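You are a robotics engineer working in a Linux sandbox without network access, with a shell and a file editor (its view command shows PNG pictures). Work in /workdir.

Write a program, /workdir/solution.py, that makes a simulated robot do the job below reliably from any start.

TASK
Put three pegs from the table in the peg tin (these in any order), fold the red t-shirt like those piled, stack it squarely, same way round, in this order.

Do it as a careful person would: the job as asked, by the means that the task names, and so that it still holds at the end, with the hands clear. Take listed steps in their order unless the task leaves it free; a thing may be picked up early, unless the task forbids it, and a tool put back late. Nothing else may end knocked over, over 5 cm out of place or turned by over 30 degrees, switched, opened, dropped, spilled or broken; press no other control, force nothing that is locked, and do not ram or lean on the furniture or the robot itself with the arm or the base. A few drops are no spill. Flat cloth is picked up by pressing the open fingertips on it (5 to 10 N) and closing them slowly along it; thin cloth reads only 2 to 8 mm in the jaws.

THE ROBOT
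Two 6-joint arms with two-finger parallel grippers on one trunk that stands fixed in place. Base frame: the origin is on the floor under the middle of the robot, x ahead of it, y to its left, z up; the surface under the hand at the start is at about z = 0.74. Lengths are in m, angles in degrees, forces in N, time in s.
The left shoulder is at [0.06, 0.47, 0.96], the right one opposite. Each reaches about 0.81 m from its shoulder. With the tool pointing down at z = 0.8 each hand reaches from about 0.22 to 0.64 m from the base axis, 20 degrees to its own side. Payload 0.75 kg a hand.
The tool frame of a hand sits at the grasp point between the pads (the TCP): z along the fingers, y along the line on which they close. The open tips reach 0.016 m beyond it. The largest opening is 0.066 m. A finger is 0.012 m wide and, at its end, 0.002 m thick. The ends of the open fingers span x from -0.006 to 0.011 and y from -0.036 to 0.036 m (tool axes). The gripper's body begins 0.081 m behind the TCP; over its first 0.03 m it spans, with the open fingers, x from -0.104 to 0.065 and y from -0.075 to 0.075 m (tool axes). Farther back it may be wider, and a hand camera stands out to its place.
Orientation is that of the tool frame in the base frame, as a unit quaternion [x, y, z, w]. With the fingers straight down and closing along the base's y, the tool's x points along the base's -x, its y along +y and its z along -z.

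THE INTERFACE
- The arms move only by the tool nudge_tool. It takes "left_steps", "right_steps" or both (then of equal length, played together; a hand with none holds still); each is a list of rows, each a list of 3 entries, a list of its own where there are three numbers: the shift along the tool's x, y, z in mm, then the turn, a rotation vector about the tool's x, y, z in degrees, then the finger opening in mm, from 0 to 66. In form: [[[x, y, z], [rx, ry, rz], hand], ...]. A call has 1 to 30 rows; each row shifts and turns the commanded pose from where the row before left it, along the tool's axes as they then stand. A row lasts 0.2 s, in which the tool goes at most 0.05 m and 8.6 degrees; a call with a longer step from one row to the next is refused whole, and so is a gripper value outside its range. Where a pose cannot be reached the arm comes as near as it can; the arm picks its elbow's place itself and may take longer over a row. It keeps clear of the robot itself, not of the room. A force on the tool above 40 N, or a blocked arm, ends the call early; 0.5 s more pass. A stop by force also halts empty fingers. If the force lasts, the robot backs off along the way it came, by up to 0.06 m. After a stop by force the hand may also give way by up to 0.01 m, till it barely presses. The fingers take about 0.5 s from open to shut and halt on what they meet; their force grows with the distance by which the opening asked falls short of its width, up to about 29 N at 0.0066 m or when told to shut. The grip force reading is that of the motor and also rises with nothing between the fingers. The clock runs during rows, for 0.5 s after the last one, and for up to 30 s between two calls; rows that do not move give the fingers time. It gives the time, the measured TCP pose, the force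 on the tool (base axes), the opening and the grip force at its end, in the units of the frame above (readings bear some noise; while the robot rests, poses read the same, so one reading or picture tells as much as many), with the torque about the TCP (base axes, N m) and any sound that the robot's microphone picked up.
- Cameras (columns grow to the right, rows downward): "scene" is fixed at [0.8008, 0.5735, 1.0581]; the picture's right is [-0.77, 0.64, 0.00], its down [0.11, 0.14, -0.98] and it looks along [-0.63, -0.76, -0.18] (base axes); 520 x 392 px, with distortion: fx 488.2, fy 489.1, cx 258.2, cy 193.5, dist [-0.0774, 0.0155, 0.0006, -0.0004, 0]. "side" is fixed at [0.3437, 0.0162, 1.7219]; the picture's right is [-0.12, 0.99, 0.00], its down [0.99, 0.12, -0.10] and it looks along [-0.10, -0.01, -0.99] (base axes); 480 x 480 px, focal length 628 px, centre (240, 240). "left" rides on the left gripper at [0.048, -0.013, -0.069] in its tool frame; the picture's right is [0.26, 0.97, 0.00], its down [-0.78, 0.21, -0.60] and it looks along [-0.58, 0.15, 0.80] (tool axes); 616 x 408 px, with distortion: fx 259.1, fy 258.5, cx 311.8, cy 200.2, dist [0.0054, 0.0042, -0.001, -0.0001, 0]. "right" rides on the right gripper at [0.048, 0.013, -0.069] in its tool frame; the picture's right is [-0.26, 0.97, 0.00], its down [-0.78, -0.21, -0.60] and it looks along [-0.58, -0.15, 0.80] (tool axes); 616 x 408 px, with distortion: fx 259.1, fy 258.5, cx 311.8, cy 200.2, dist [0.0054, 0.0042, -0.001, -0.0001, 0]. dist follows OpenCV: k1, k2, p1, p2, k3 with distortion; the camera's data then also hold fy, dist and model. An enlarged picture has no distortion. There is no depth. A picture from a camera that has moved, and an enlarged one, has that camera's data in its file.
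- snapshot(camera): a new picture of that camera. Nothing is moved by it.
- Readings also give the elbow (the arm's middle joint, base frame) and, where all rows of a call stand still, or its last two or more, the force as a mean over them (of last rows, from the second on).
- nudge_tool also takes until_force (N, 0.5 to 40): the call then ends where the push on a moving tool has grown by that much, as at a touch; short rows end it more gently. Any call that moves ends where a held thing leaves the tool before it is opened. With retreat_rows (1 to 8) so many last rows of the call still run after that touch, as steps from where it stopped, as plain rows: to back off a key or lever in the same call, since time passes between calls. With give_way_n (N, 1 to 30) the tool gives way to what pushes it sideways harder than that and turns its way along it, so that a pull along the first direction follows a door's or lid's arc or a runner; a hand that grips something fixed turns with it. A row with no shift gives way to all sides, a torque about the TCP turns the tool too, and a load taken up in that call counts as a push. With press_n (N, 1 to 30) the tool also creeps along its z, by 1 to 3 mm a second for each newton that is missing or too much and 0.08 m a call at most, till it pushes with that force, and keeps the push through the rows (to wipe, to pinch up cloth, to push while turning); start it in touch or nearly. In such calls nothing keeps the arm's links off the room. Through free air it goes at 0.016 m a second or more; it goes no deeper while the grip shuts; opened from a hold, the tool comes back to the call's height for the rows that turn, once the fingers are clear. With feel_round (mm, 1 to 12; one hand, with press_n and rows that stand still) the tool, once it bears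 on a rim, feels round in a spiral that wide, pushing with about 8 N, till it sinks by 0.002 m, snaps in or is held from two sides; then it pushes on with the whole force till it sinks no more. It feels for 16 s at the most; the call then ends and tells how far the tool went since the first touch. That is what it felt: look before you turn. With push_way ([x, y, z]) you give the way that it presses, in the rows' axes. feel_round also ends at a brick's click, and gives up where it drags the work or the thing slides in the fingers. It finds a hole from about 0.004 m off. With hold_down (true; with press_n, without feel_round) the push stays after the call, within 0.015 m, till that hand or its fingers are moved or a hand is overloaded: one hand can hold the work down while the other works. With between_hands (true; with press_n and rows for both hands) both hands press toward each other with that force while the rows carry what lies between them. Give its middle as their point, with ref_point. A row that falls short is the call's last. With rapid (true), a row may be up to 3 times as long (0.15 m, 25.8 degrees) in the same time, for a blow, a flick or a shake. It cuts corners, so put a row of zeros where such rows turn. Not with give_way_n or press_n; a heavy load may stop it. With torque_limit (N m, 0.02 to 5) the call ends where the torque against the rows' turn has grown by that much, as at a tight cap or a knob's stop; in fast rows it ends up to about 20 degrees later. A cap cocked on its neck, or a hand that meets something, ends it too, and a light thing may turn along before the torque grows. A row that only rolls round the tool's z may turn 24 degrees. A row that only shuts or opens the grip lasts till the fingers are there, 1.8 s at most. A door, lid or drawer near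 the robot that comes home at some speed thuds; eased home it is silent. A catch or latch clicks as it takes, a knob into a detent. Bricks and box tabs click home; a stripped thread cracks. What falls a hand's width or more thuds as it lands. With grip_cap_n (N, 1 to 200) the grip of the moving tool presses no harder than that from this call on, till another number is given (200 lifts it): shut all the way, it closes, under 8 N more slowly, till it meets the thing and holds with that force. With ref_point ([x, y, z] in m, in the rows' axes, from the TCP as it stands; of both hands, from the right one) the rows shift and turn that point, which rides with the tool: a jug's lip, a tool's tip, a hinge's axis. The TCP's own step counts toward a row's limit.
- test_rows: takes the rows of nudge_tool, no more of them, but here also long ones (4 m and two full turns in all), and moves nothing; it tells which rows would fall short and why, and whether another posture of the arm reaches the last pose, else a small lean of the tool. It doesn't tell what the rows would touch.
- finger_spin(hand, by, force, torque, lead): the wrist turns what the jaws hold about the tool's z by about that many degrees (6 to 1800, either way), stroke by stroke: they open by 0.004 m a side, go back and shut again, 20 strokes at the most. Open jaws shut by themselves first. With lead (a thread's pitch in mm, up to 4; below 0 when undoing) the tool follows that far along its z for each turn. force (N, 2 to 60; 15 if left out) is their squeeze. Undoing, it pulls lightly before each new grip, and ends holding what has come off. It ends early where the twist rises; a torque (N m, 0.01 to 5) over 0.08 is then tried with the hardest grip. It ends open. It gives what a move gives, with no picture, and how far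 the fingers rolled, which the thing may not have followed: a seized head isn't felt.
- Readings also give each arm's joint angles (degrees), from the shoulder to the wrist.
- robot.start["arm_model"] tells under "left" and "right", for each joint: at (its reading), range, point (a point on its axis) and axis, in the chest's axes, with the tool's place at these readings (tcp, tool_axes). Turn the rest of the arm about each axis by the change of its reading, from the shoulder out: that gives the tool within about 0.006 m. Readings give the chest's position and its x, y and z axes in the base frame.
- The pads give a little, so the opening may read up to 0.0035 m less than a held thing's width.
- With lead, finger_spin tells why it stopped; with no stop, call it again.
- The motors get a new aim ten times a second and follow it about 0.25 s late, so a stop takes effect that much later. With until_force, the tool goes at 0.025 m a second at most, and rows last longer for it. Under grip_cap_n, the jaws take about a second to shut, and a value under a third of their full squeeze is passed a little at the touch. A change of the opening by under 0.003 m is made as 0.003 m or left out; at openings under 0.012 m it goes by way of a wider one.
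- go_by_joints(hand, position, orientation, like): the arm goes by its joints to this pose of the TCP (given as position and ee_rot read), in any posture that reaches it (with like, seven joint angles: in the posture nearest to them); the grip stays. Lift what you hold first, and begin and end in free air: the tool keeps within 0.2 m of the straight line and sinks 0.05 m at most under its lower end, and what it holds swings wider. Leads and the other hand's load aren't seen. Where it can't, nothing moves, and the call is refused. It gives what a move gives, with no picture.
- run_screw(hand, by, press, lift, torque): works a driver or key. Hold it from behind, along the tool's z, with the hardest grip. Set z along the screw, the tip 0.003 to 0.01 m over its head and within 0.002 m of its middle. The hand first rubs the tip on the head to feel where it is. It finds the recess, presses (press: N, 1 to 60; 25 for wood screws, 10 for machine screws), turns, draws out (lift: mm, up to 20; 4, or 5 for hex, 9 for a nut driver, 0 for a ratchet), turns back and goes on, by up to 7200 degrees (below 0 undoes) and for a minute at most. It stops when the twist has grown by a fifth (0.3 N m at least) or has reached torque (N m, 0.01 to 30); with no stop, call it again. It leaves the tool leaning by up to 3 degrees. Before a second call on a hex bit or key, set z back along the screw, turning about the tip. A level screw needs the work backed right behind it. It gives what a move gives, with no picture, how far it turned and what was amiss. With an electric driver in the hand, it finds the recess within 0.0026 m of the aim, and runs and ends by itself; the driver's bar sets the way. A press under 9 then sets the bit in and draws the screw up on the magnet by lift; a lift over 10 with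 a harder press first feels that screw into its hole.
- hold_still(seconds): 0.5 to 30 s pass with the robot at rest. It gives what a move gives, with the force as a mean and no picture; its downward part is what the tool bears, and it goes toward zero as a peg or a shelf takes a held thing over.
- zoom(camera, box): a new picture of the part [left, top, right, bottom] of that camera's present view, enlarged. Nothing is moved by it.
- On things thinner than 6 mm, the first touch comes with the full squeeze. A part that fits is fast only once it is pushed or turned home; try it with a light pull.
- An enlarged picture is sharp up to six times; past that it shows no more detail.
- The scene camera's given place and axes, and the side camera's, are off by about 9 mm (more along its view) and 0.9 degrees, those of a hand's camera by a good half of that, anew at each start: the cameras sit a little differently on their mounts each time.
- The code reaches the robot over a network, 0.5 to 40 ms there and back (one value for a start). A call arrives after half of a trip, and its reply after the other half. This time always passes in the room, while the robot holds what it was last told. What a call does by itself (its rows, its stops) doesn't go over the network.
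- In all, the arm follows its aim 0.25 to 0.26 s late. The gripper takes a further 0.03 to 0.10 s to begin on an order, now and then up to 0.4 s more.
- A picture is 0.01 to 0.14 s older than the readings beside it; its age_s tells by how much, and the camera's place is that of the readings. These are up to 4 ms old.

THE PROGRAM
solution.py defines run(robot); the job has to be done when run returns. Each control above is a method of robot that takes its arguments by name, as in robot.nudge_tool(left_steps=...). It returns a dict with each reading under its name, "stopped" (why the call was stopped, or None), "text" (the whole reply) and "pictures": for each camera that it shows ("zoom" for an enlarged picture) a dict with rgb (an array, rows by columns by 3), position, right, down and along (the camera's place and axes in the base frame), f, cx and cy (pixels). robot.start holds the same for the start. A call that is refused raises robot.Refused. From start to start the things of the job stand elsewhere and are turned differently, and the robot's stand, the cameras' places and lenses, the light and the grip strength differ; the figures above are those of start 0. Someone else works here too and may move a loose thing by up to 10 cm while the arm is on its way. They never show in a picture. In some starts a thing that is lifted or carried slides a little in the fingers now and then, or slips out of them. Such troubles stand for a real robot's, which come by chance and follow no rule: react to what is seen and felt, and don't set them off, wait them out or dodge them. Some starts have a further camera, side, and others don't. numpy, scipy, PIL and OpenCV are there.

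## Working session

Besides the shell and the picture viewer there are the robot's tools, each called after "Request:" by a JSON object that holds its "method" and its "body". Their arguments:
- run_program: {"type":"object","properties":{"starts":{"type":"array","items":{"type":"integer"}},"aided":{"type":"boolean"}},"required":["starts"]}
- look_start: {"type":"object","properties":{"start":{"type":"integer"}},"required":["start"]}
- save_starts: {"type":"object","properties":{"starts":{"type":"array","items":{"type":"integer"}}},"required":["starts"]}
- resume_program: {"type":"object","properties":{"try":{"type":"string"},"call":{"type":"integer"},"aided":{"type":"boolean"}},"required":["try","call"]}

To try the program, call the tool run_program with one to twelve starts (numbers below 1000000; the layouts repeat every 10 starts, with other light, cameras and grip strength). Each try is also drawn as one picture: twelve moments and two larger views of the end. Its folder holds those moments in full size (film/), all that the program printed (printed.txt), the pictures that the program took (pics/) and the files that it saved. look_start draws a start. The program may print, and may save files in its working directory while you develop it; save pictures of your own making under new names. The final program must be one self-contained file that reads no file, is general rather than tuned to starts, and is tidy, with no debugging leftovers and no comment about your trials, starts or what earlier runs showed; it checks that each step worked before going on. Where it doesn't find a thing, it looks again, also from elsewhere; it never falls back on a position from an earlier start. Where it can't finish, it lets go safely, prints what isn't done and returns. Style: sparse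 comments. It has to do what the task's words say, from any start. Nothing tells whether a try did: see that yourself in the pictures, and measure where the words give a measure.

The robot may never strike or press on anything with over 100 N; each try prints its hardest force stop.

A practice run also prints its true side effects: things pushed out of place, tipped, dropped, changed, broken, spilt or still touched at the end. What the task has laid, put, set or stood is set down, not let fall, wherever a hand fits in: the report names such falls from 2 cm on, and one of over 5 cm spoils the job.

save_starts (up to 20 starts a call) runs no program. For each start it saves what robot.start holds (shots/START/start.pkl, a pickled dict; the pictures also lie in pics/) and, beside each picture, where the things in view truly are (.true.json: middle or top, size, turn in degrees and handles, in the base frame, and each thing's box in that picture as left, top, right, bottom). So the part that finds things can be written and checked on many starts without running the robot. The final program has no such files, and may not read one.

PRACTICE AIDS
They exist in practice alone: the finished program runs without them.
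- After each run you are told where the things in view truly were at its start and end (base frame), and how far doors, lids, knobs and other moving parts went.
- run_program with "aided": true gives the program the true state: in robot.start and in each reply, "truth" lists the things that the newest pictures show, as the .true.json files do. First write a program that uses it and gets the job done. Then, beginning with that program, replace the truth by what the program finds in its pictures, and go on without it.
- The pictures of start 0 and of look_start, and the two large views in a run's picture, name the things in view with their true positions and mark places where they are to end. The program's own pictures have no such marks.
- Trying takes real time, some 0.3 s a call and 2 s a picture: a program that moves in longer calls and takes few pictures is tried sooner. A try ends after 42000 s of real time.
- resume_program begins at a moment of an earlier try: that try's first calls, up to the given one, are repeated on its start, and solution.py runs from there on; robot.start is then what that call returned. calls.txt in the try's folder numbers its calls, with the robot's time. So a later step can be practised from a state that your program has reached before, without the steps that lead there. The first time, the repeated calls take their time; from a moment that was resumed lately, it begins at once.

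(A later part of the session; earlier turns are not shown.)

View /workdir/tmp/all_side.png

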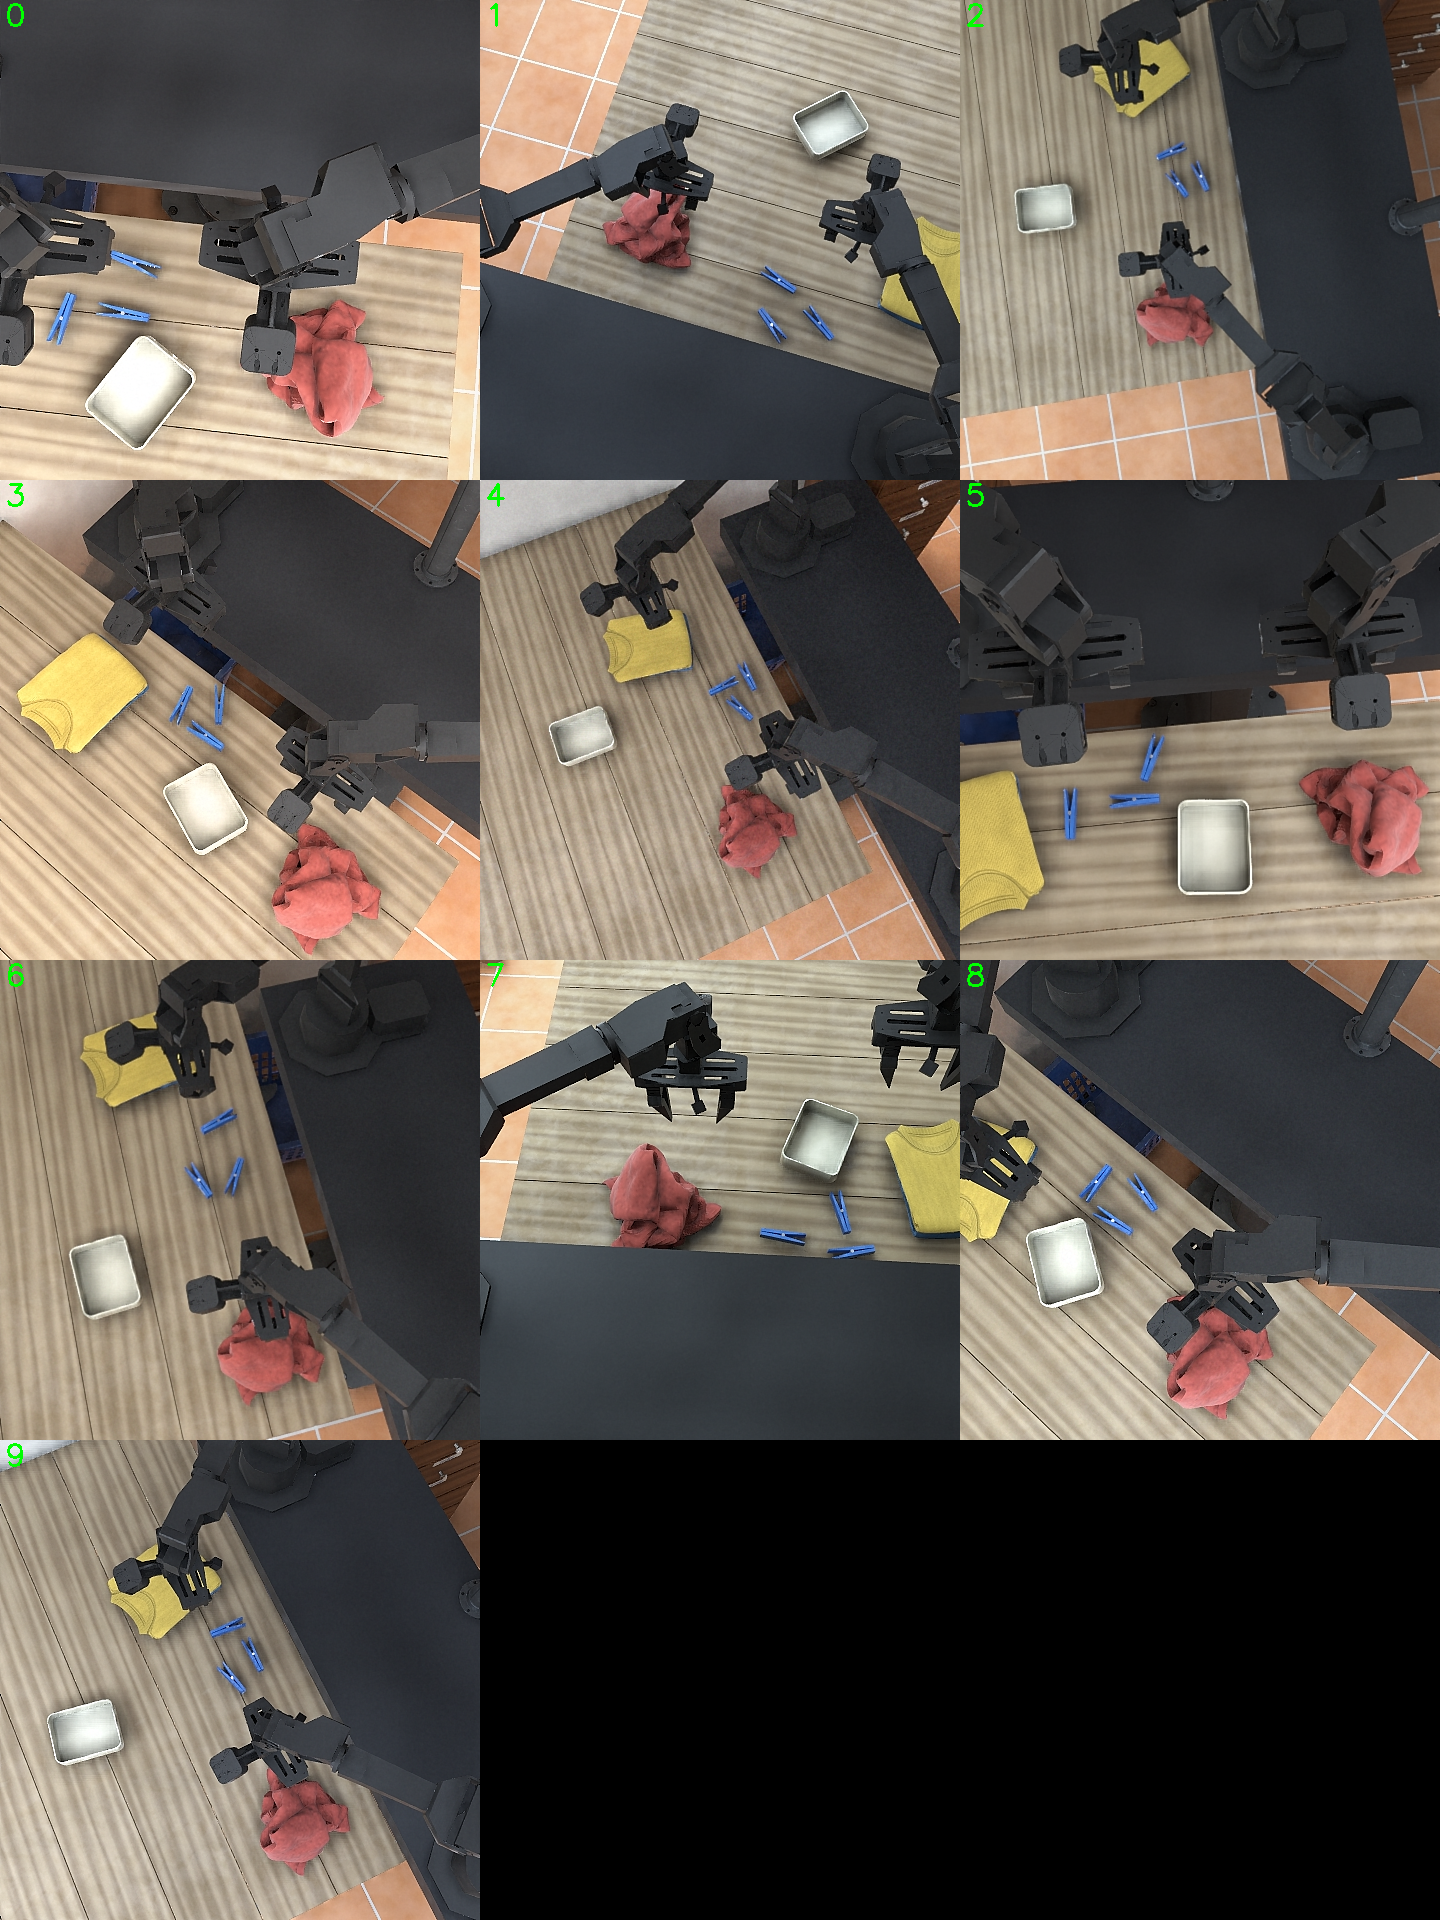

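View /workdir/tmp/all_scene.png

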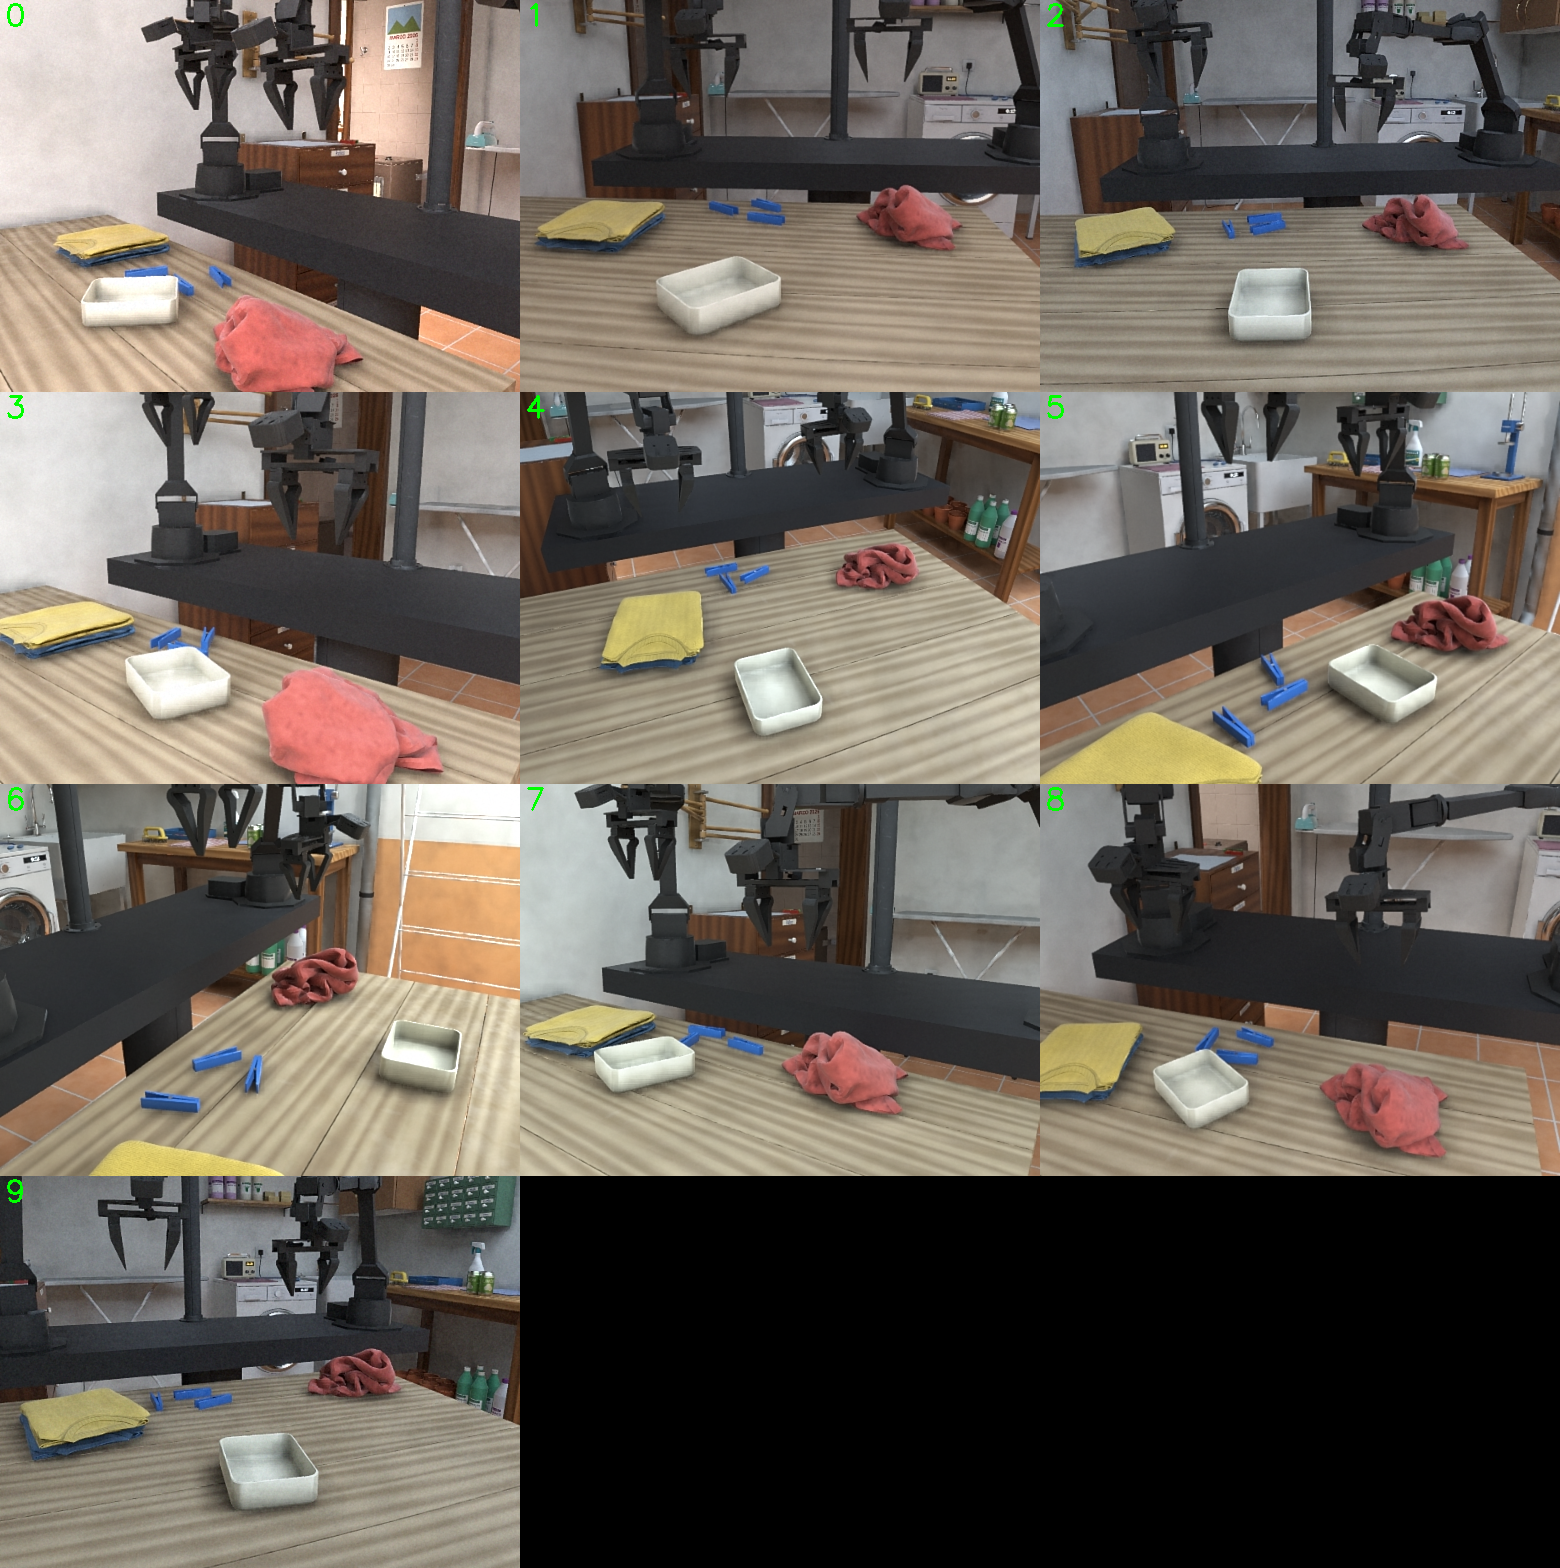

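View /workdir/tmp/all_right.png

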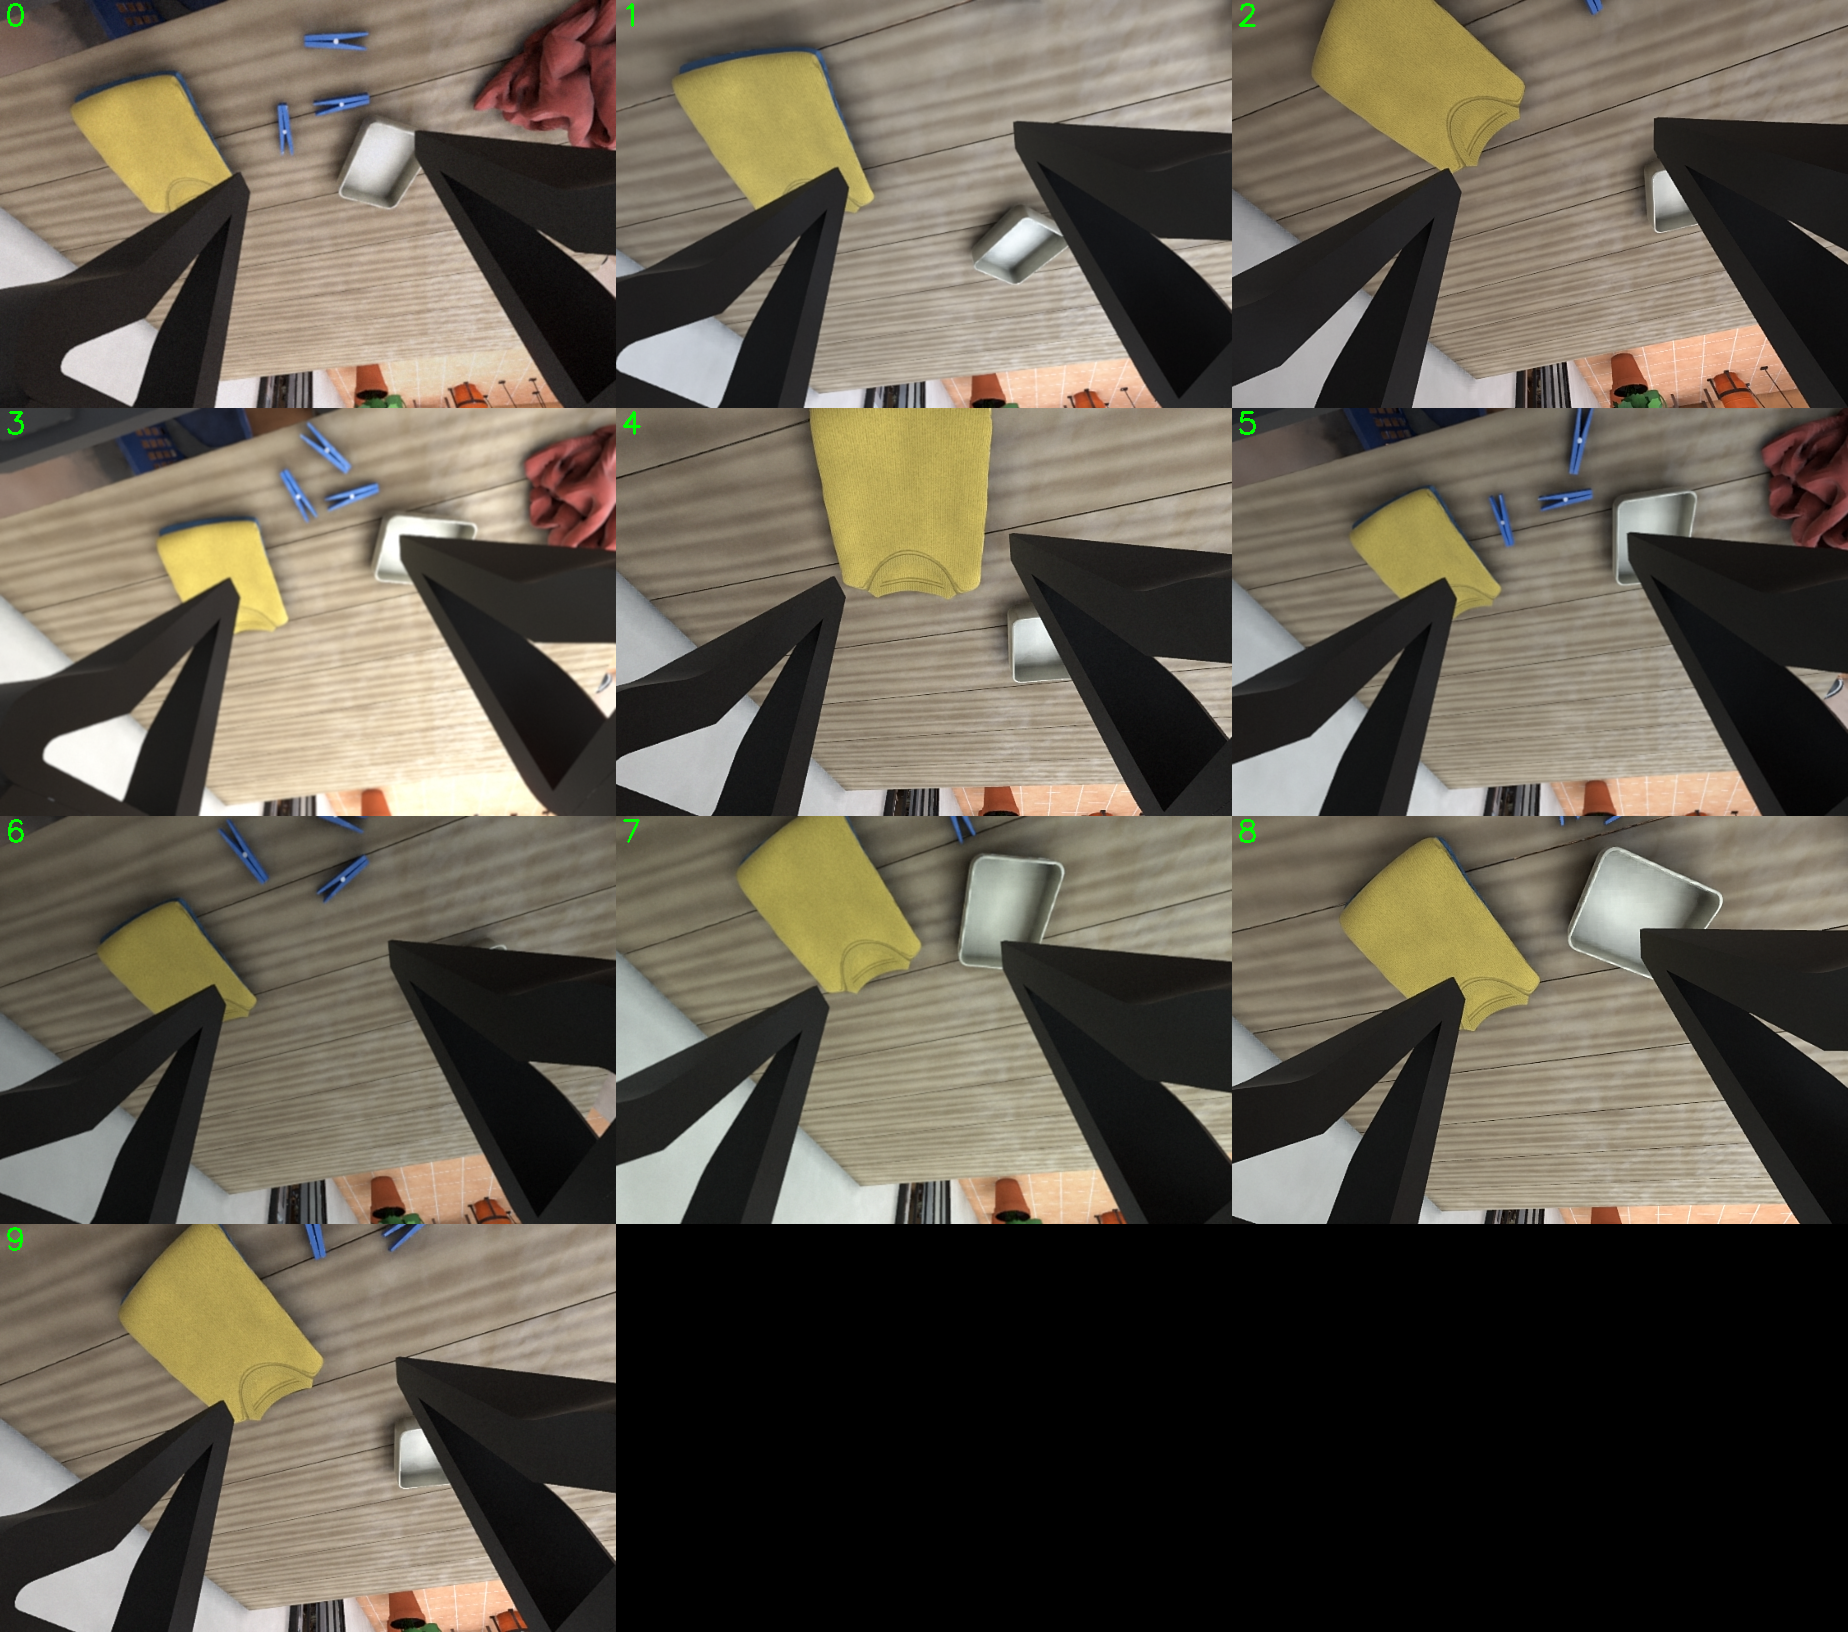

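View /workdir/tmp/all_left.png

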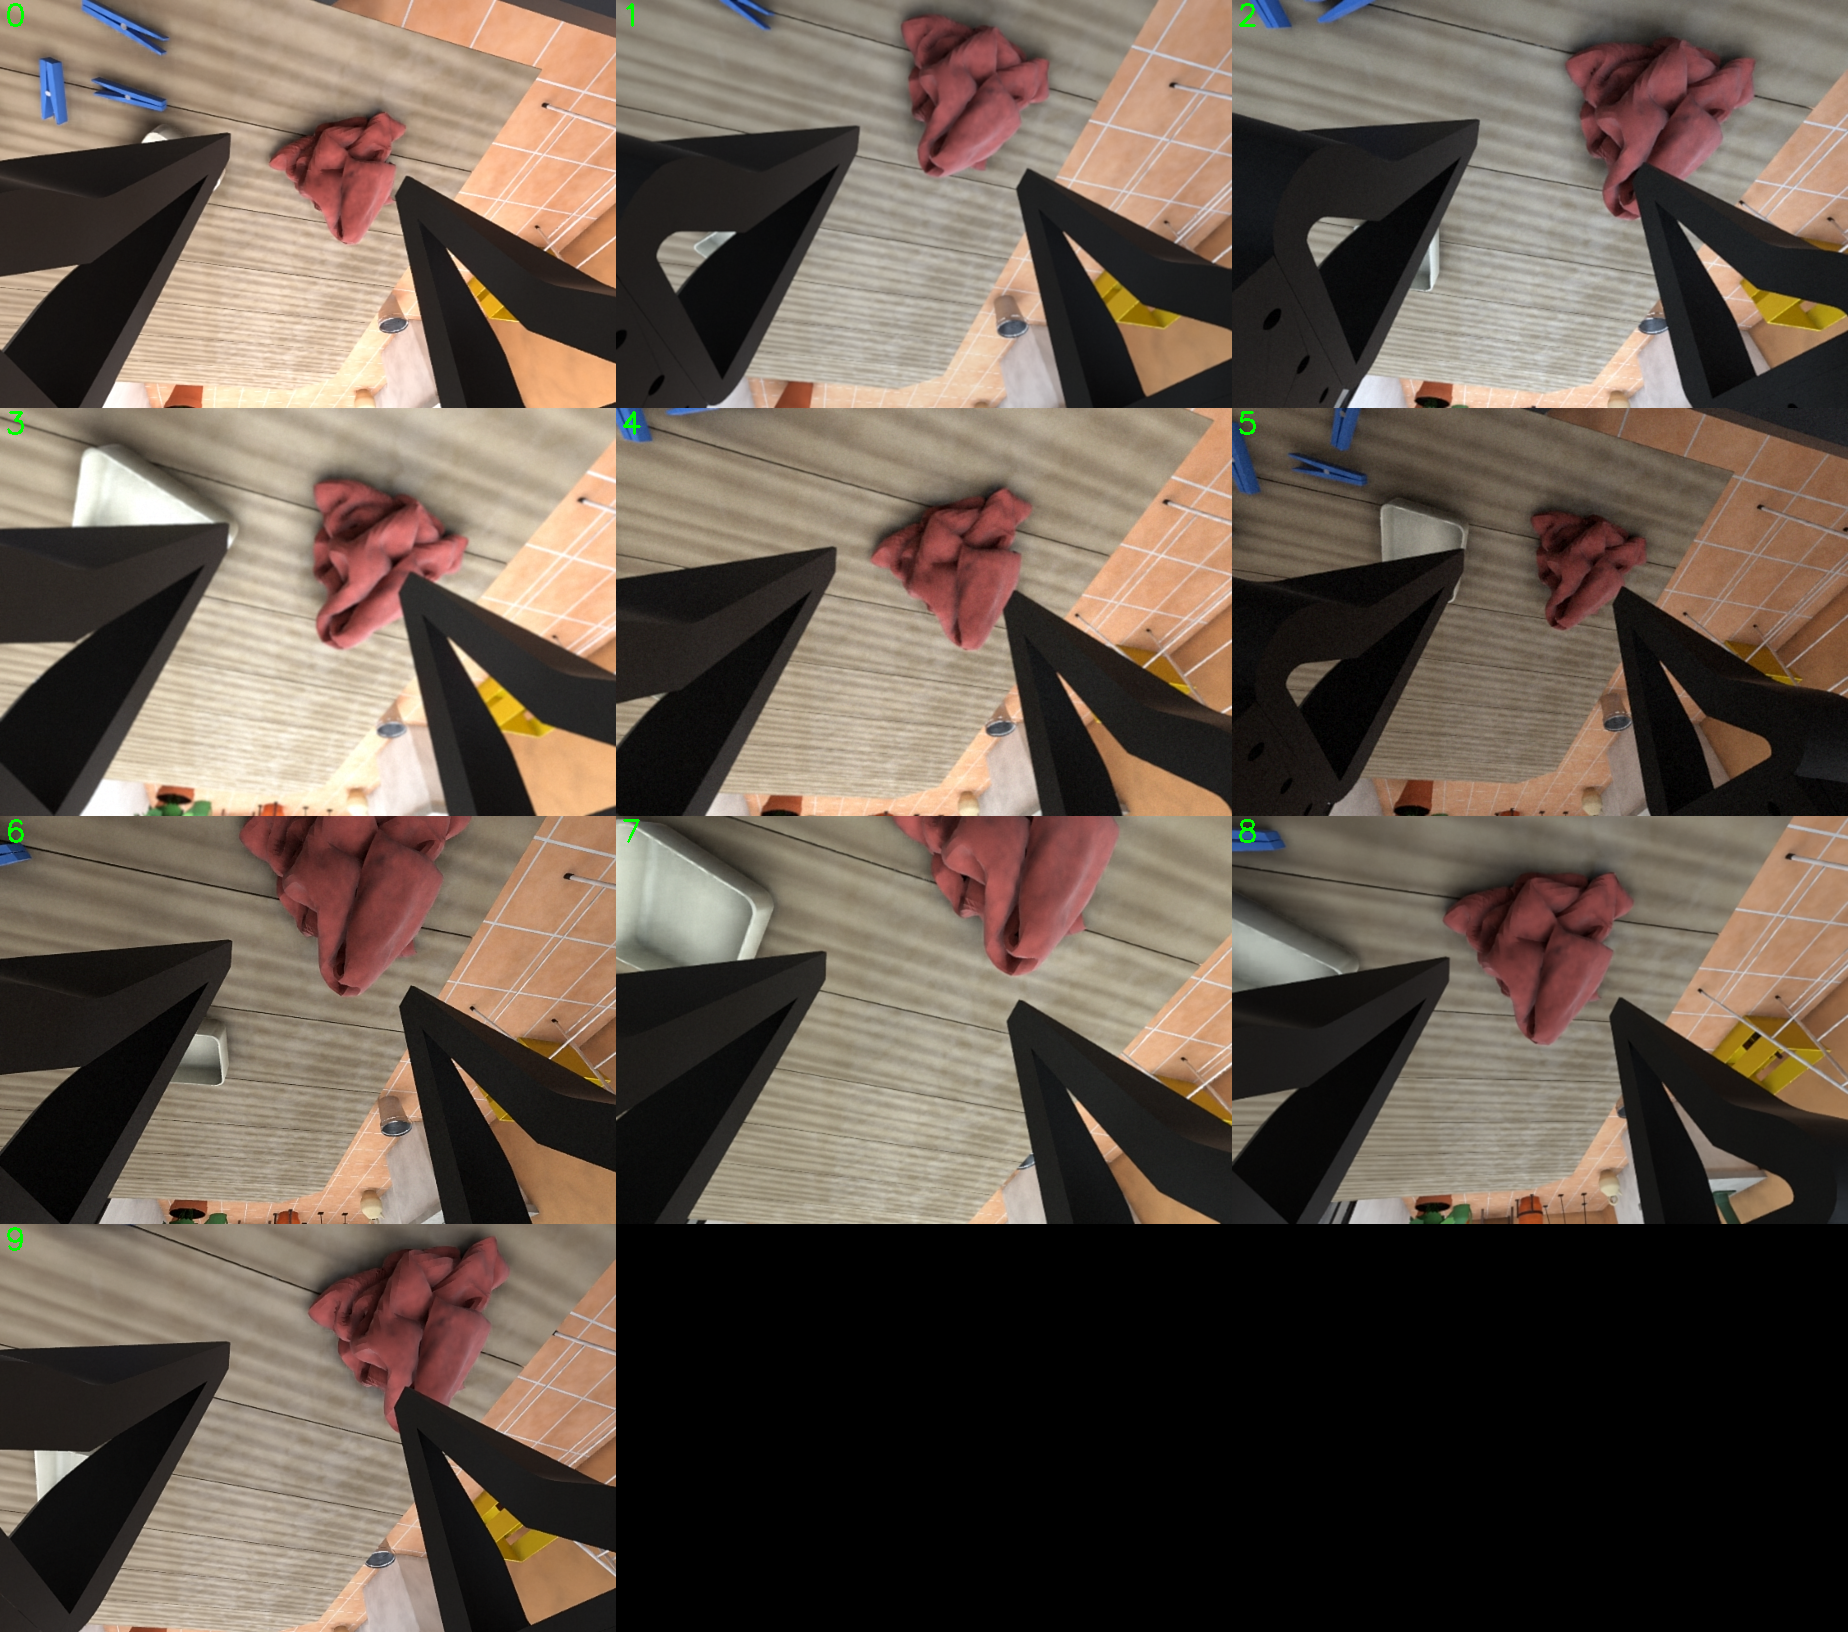

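```bash
cd /workdir; python3 -c "
import importlib.metadata as m
print([(d.metadata['Name'],d.version) for d in m.distributions()])"
lscpu | head -20
cat > tmp/rect.py <<'E'
import pickle,numpy as np,cv2
def proj(c,P):
    d=P-np.array(c['position']); z=d@np.array(c['along']); x=d@np.array(c['right'])/z; y=d@np.array(c['down'])/z
    if 'dist' in c:
        k1,k2,p1,p2,k3=c['dist']; r2=np.minimum(x*x+y*y,4); s=1+k1*r2+k2*r2*r2
        x,y=x*s+2*p1*x*y+p2*(r2+2*x*x), y*s+p1*(r2+2*y*y)+2*p2*x*y
    u=c['f']*x+c['cx']; v=c.get('fy',c['f'])*y+c['cy']
    u[z<0.01]=-1
    return u.astype(np.float32),v.astype(np.float32)
ims=[]
res=0.003
X,Y=np.meshgrid(np.arange(1.0,0.0,-res),np.arange(0.75,-0.75,-res),indexing='ij')
P=np.stack([X,Y,X*0+0.74],-1)
for s in range(20):
    d=pickle.load(open(f'shots/{s}/start.pkl','rb'))
    print(s,list(d['pictures']),d['pictures']['scene']['position'],d['pictures'].get('side',{}).get('position'),d['pictures']['left']['f'],d['chest position'])
    if s>=10: continue
    out=np.zeros(X.shape+(3,),np.uint8)
    for cam in ['scene','side']:
        c=d['pictures'][cam]; u,v=proj(c,P)
        w=cv2.remap(c['rgb'],u,v,1); m=w.sum(2)>0
        out[m]=w[m]
    out=out[:,:,::-1].copy()
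    for x in np.arange(0,1,.1): cv2.line(out,(0,int((1-x)/res)),(1000,int((1-x)/res)),(90,90,90),1)
    for y in np.arange(-.7,.75,.1): cv2.line(out,(int((.75-y)/res),0),(int((.75-y)/res),1000),(90,90,90) if abs(y)>.01 else (0,0,0),1)
    for sy in (.47,-.47):
        for r in (.6,.74): cv2.circle(out,(int((.75-sy)/res),int(.94/res)),int(r/res),(0,255,0) if sy>0 else (255,0,255),1)
    cv2.putText(out,str(s),(5,25),0,1,(0,255,0),2)
    ims.append(out)
ims+=[ims[0]*0]*2
cv2.imwrite('tmp/rect.png',np.vstack([np.hstack(ims[i*3:i*3+3]) for i in range(4)]))
E
python3 tmp/rect.py
```

```text
[('opencv-python-headless', '4.12.0.88'), ('PyOpenGL', '3.1.10'), ('scipy', '1.16.1'), ('pillow', '12.3.0'), ('fsspec', '2024.12.0'), ('numpy', '2.3.5'), ('absl-py', '2.2.2'), ('glfw', '2.10.0'), ('mujoco', '3.10.0'), ('etils', '1.12.0'), ('typing_extensions', '4.15.0'), ('importlib_resources', '6.4.4'), ('zipp', '3.21.0')]
0 ['scene', 'right', 'left', 'side'] [0.8008 0.5735 1.0581] [0.3437 0.0162 1.7219] 259.1 [-0.0001, -0.0, 0.9601]
1 ['scene', 'right', 'left', 'side'] [ 1.2731 -0.0411  1.0529] [ 0.0299 -0.1162  2.112 ] 259.1 [-0.0001, 0.0, 0.9599]
2 ['scene', 'right', 'left', 'side'] [ 1.221  -0.1606  1.0922] [0.3134 0.056  2.1374] 259.1 [-0.0, -0.0001, 0.9599]
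3 ['scene', 'right', 'left', 'side'] [0.8521 0.436  1.048 ] [0.6193 0.1736 1.9548] 259.1 [0.0, -0.0002, 0.96]
4 ['scene', 'right', 'left', 'side'] [ 1.1736 -0.3857  1.2574] [0.5076 0.1388 1.7788] 259.1 [0.0, 0.0001, 0.9599]
5 ['scene', 'right', 'left', 'side'] [ 0.7854 -0.5517  1.143 ] [ 0.5433 -0.081   1.6289] 259.1 [0.0, 0.0, 0.96]
6 ['scene', 'right', 'left', 'side'] [ 0.6925 -0.8053  1.1562] [0.4359 0.2138 2.0083] 259.1 [0.0, -0.0001, 0.9601]
7 ['scene', 'right', 'left', 'side'] [0.9332 0.4296 1.0539] [-9.0500e-02  1.2000e-03  1.6622e+00] 259.1 [-0.0, -0.0001, 0.9598]
8 ['scene', 'right', 'left', 'side'] [1.0234 0.1923 1.2365] [0.4141 0.1124 1.7374] 259.1 [0.0, 0.0001, 0.96]
9 ['scene', 'right', 'left', 'side'] [ 1.1689 -0.327   1.034 ] [0.4664 0.2279 2.1118] 259.1 [0.0, 0.0, 0.96]
10 ['scene', 'right', 'left', 'side'] [ 1.0603 -0.0096  1.1516] [0.4706 0.1123 1.6808] 259.1 [-0.0, -0.0001, 0.9599]
11 ['scene', 'right', 'left', 'side'] [1.5006 0.4086 1.1724] [ 0.0332 -0.1519  1.739 ] 259.1 [-0.0, 0.0, 0.9599]
12 ['scene', 'right', 'left', 'side'] [ 1.2394 -0.1009  1.0647] [ 0.7162 -0.0837  1.739 ] 259.1 [-0.0, -0.0, 0.96]
13 ['scene', 'right', 'left', 'side'] [0.9826 0.1537 1.0357] [ 0.1115 -0.1077  1.6427] 259.1 [0.0, 0.0, 0.9599]
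14 ['scene', 'right', 'left', 'side'] [ 1.0272 -0.6776  1.114 ] [0.8268 0.1993 2.0857] 259.1 [0.0001, 0.0002, 0.9598]
15 ['scene', 'right', 'left', 'side'] [ 1.3301 -0.0688  1.1838] [0.4899 0.1227 1.9693] 259.1 [-0.0, -0.0, 0.9601]
16 ['scene', 'right', 'left', 'side'] [ 1.1309 -0.1701  1.1541] [ 0.4104 -0.0374  1.6974] 259.1 [-0.0002, -0.0, 0.96]
17 ['scene', 'right', 'left', 'side'] [0.6559 0.6658 1.0408] [0.5122 0.0741 1.6689] 259.1 [0.0, 0.0001, 0.9599]
18 ['scene', 'right', 'left', 'side'] [ 1.083  -0.0225  1.1554] [ 0.0154 -0.0145  1.7124] 259.1 [-0.0001, 0.0001, 0.9599]
19 ['scene', 'right', 'left', 'side'] [0.8615 0.7372 1.0533] [ 0.0689 -0.0763  1.7276] 259.1 [0.0001, 0.0, 0.9599]bash: lscpu: command not found
```

View /workdir/tmp/rect.png

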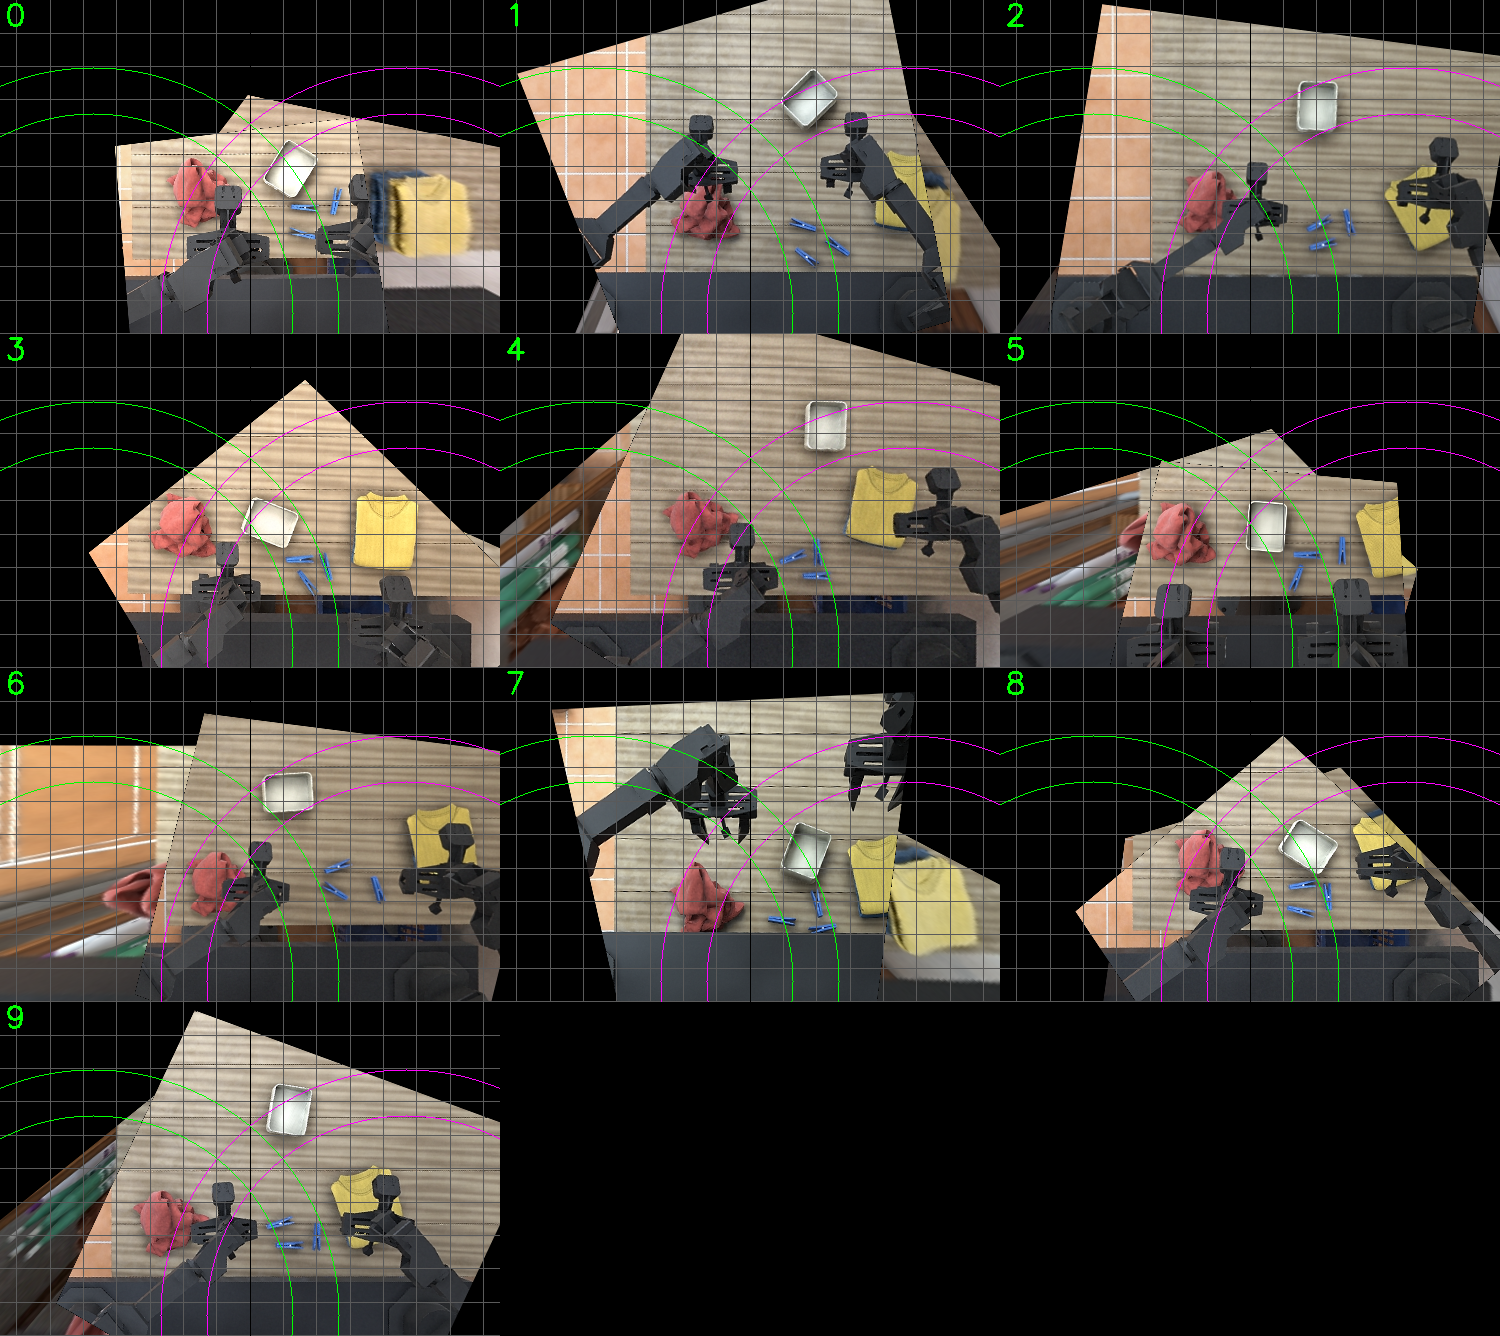

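```bash
cd /workdir; mkdir -p dev; cat > dev/base0.py <<'E'
import time, json, pickle
import numpy as np, cv2
from scipy.spatial.transform import Rotation as Rot, Slerp

H=('left','right')
def pose(yaw=0,tilt=0,tdir=0):
    R0=Rot.from_matrix([[-1,0,0],[0,1,0],[0,0,-1]])
    t=np.radians(tdir)
    return Rot.from_rotvec(np.radians(tilt)*np.array([np.sin(t),-np.cos(t),0]))*Rot.from_euler('z',yaw,degrees=True)*R0
class Bot:
    def __init__(s,robot):
        s.r=robot; s.last=robot.start
        s.p={h:np.array(s.last[h+'_position']) for h in H}
        s.R={h:Rot.from_quat(s.last[h+'_ee_rot']) for h in H}
        s.g={h:(66. if s.last[h+'_finger_force']<5 else 0) for h in H}
        s.n=0
    def rep(s,tag=''):
        o=s.last
        print(tag,'t',o['t'],'stopped',o['stopped'])
        for h in H:
            print('   ',h,'cmd',s.p[h].round(4),'err mm',((np.array(o[h+'_position'])-s.p[h])*1000).round(1),'rot',np.degrees((Rot.from_quat(o[h+'_ee_rot'])*s.R[h].inv()).as_rotvec()).round(1),'F',o[h+'_force'],'w',o[h+'_gripper_width'],o[h+'_finger_force'],o[h+'_joint angles'])
    def move(s,step=0.04,hold=0,tag='',**kw):
        tg={h:kw.pop(h) for h in H if h in kw}
        n=1
        for h,(p,R,g) in tg.items():
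            R=s.R[h] if R is None else R
            n=max(n,int(np.ceil(np.linalg.norm(np.array(p)-s.p[h])/step)),int(np.ceil(np.degrees((s.R[h].inv()*R).magnitude())/8)))
        rows={}
        for h,(p,R,g) in tg.items():
            R=s.R[h] if R is None else R
            g=s.g[h] if g is None else g
            d=(np.array(p)-s.p[h])/n; rv=(s.R[h].inv()*R).as_rotvec()/n
            L=[];Rc=s.R[h]
            for i in range(n):
                L.append([(Rc.inv().apply(d)*1000).tolist(),np.degrees(rv).tolist(),float(s.g[h]+(g-s.g[h])*(i+1)/n)]); Rc=Rc*Rot.from_rotvec(rv)
            L+=[[[0,0,0],[0,0,0],float(g)]]*hold
            rows[h]=L; s.p[h]=np.array(p,float); s.R[h]=R; s.g[h]=g
        for i in range(0,n+hold,30):
            t0=time.time()
            s.last=s.r.nudge_tool(**{h+'_steps':rows[h][i:i+30] for h in rows},**kw)
            s.rep(f'{tag} rows {n+hold} real {time.time()-t0:.1f}')
        return s.last
E
cat dev/base0.py > solution.py; cat >> solution.py <<'E'
def run(robot):
    b=Bot(robot)
    print(robot.start.get('truth'))
    o=b.move(left=((0.33,0.15,1.05),pose(0,-25),None),right=((0.33,-0.42,1.0),pose(0,-25),None))
    print(o.keys(),o['pictures'].keys()); print(o['text'])
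    for i in range(2): b.move(left=(b.p['left'],None,None),right=(b.p['right'],None,None),hold=2)
    t0=time.time(); o=robot.snapshot(camera='right'); print(time.time()-t0, o.keys(), o['text'])
    t0=time.time(); o=robot.zoom(camera='right',box=[200,20,450,250]); print(time.time()-t0,o['text'],{k:(v.shape if k=='rgb' else v) for k,v in o['pictures']['zoom'].items()})
    o=robot.zoom(camera='left',box=[200,20,450,250])
    o=robot.zoom(camera='scene',box=[40,200,200,300])
    b.move(left=((0.45,0.15,0.9),pose(0),None),right=((0.33,-0.3,1.0),pose(0),None))
    b.move(left=((0.45,0.15,0.79),pose(0),None),step=.02)
    b.move(left=((0.45,0.15,0.79),pose(0),0),hold=3)
    b.move(left=((0.42,0.12,1.25),pose(0),0),hold=3)
    o=robot.snapshot(camera='scene')
    print(o.get('truth'))
E
```

```text
(no output)
```

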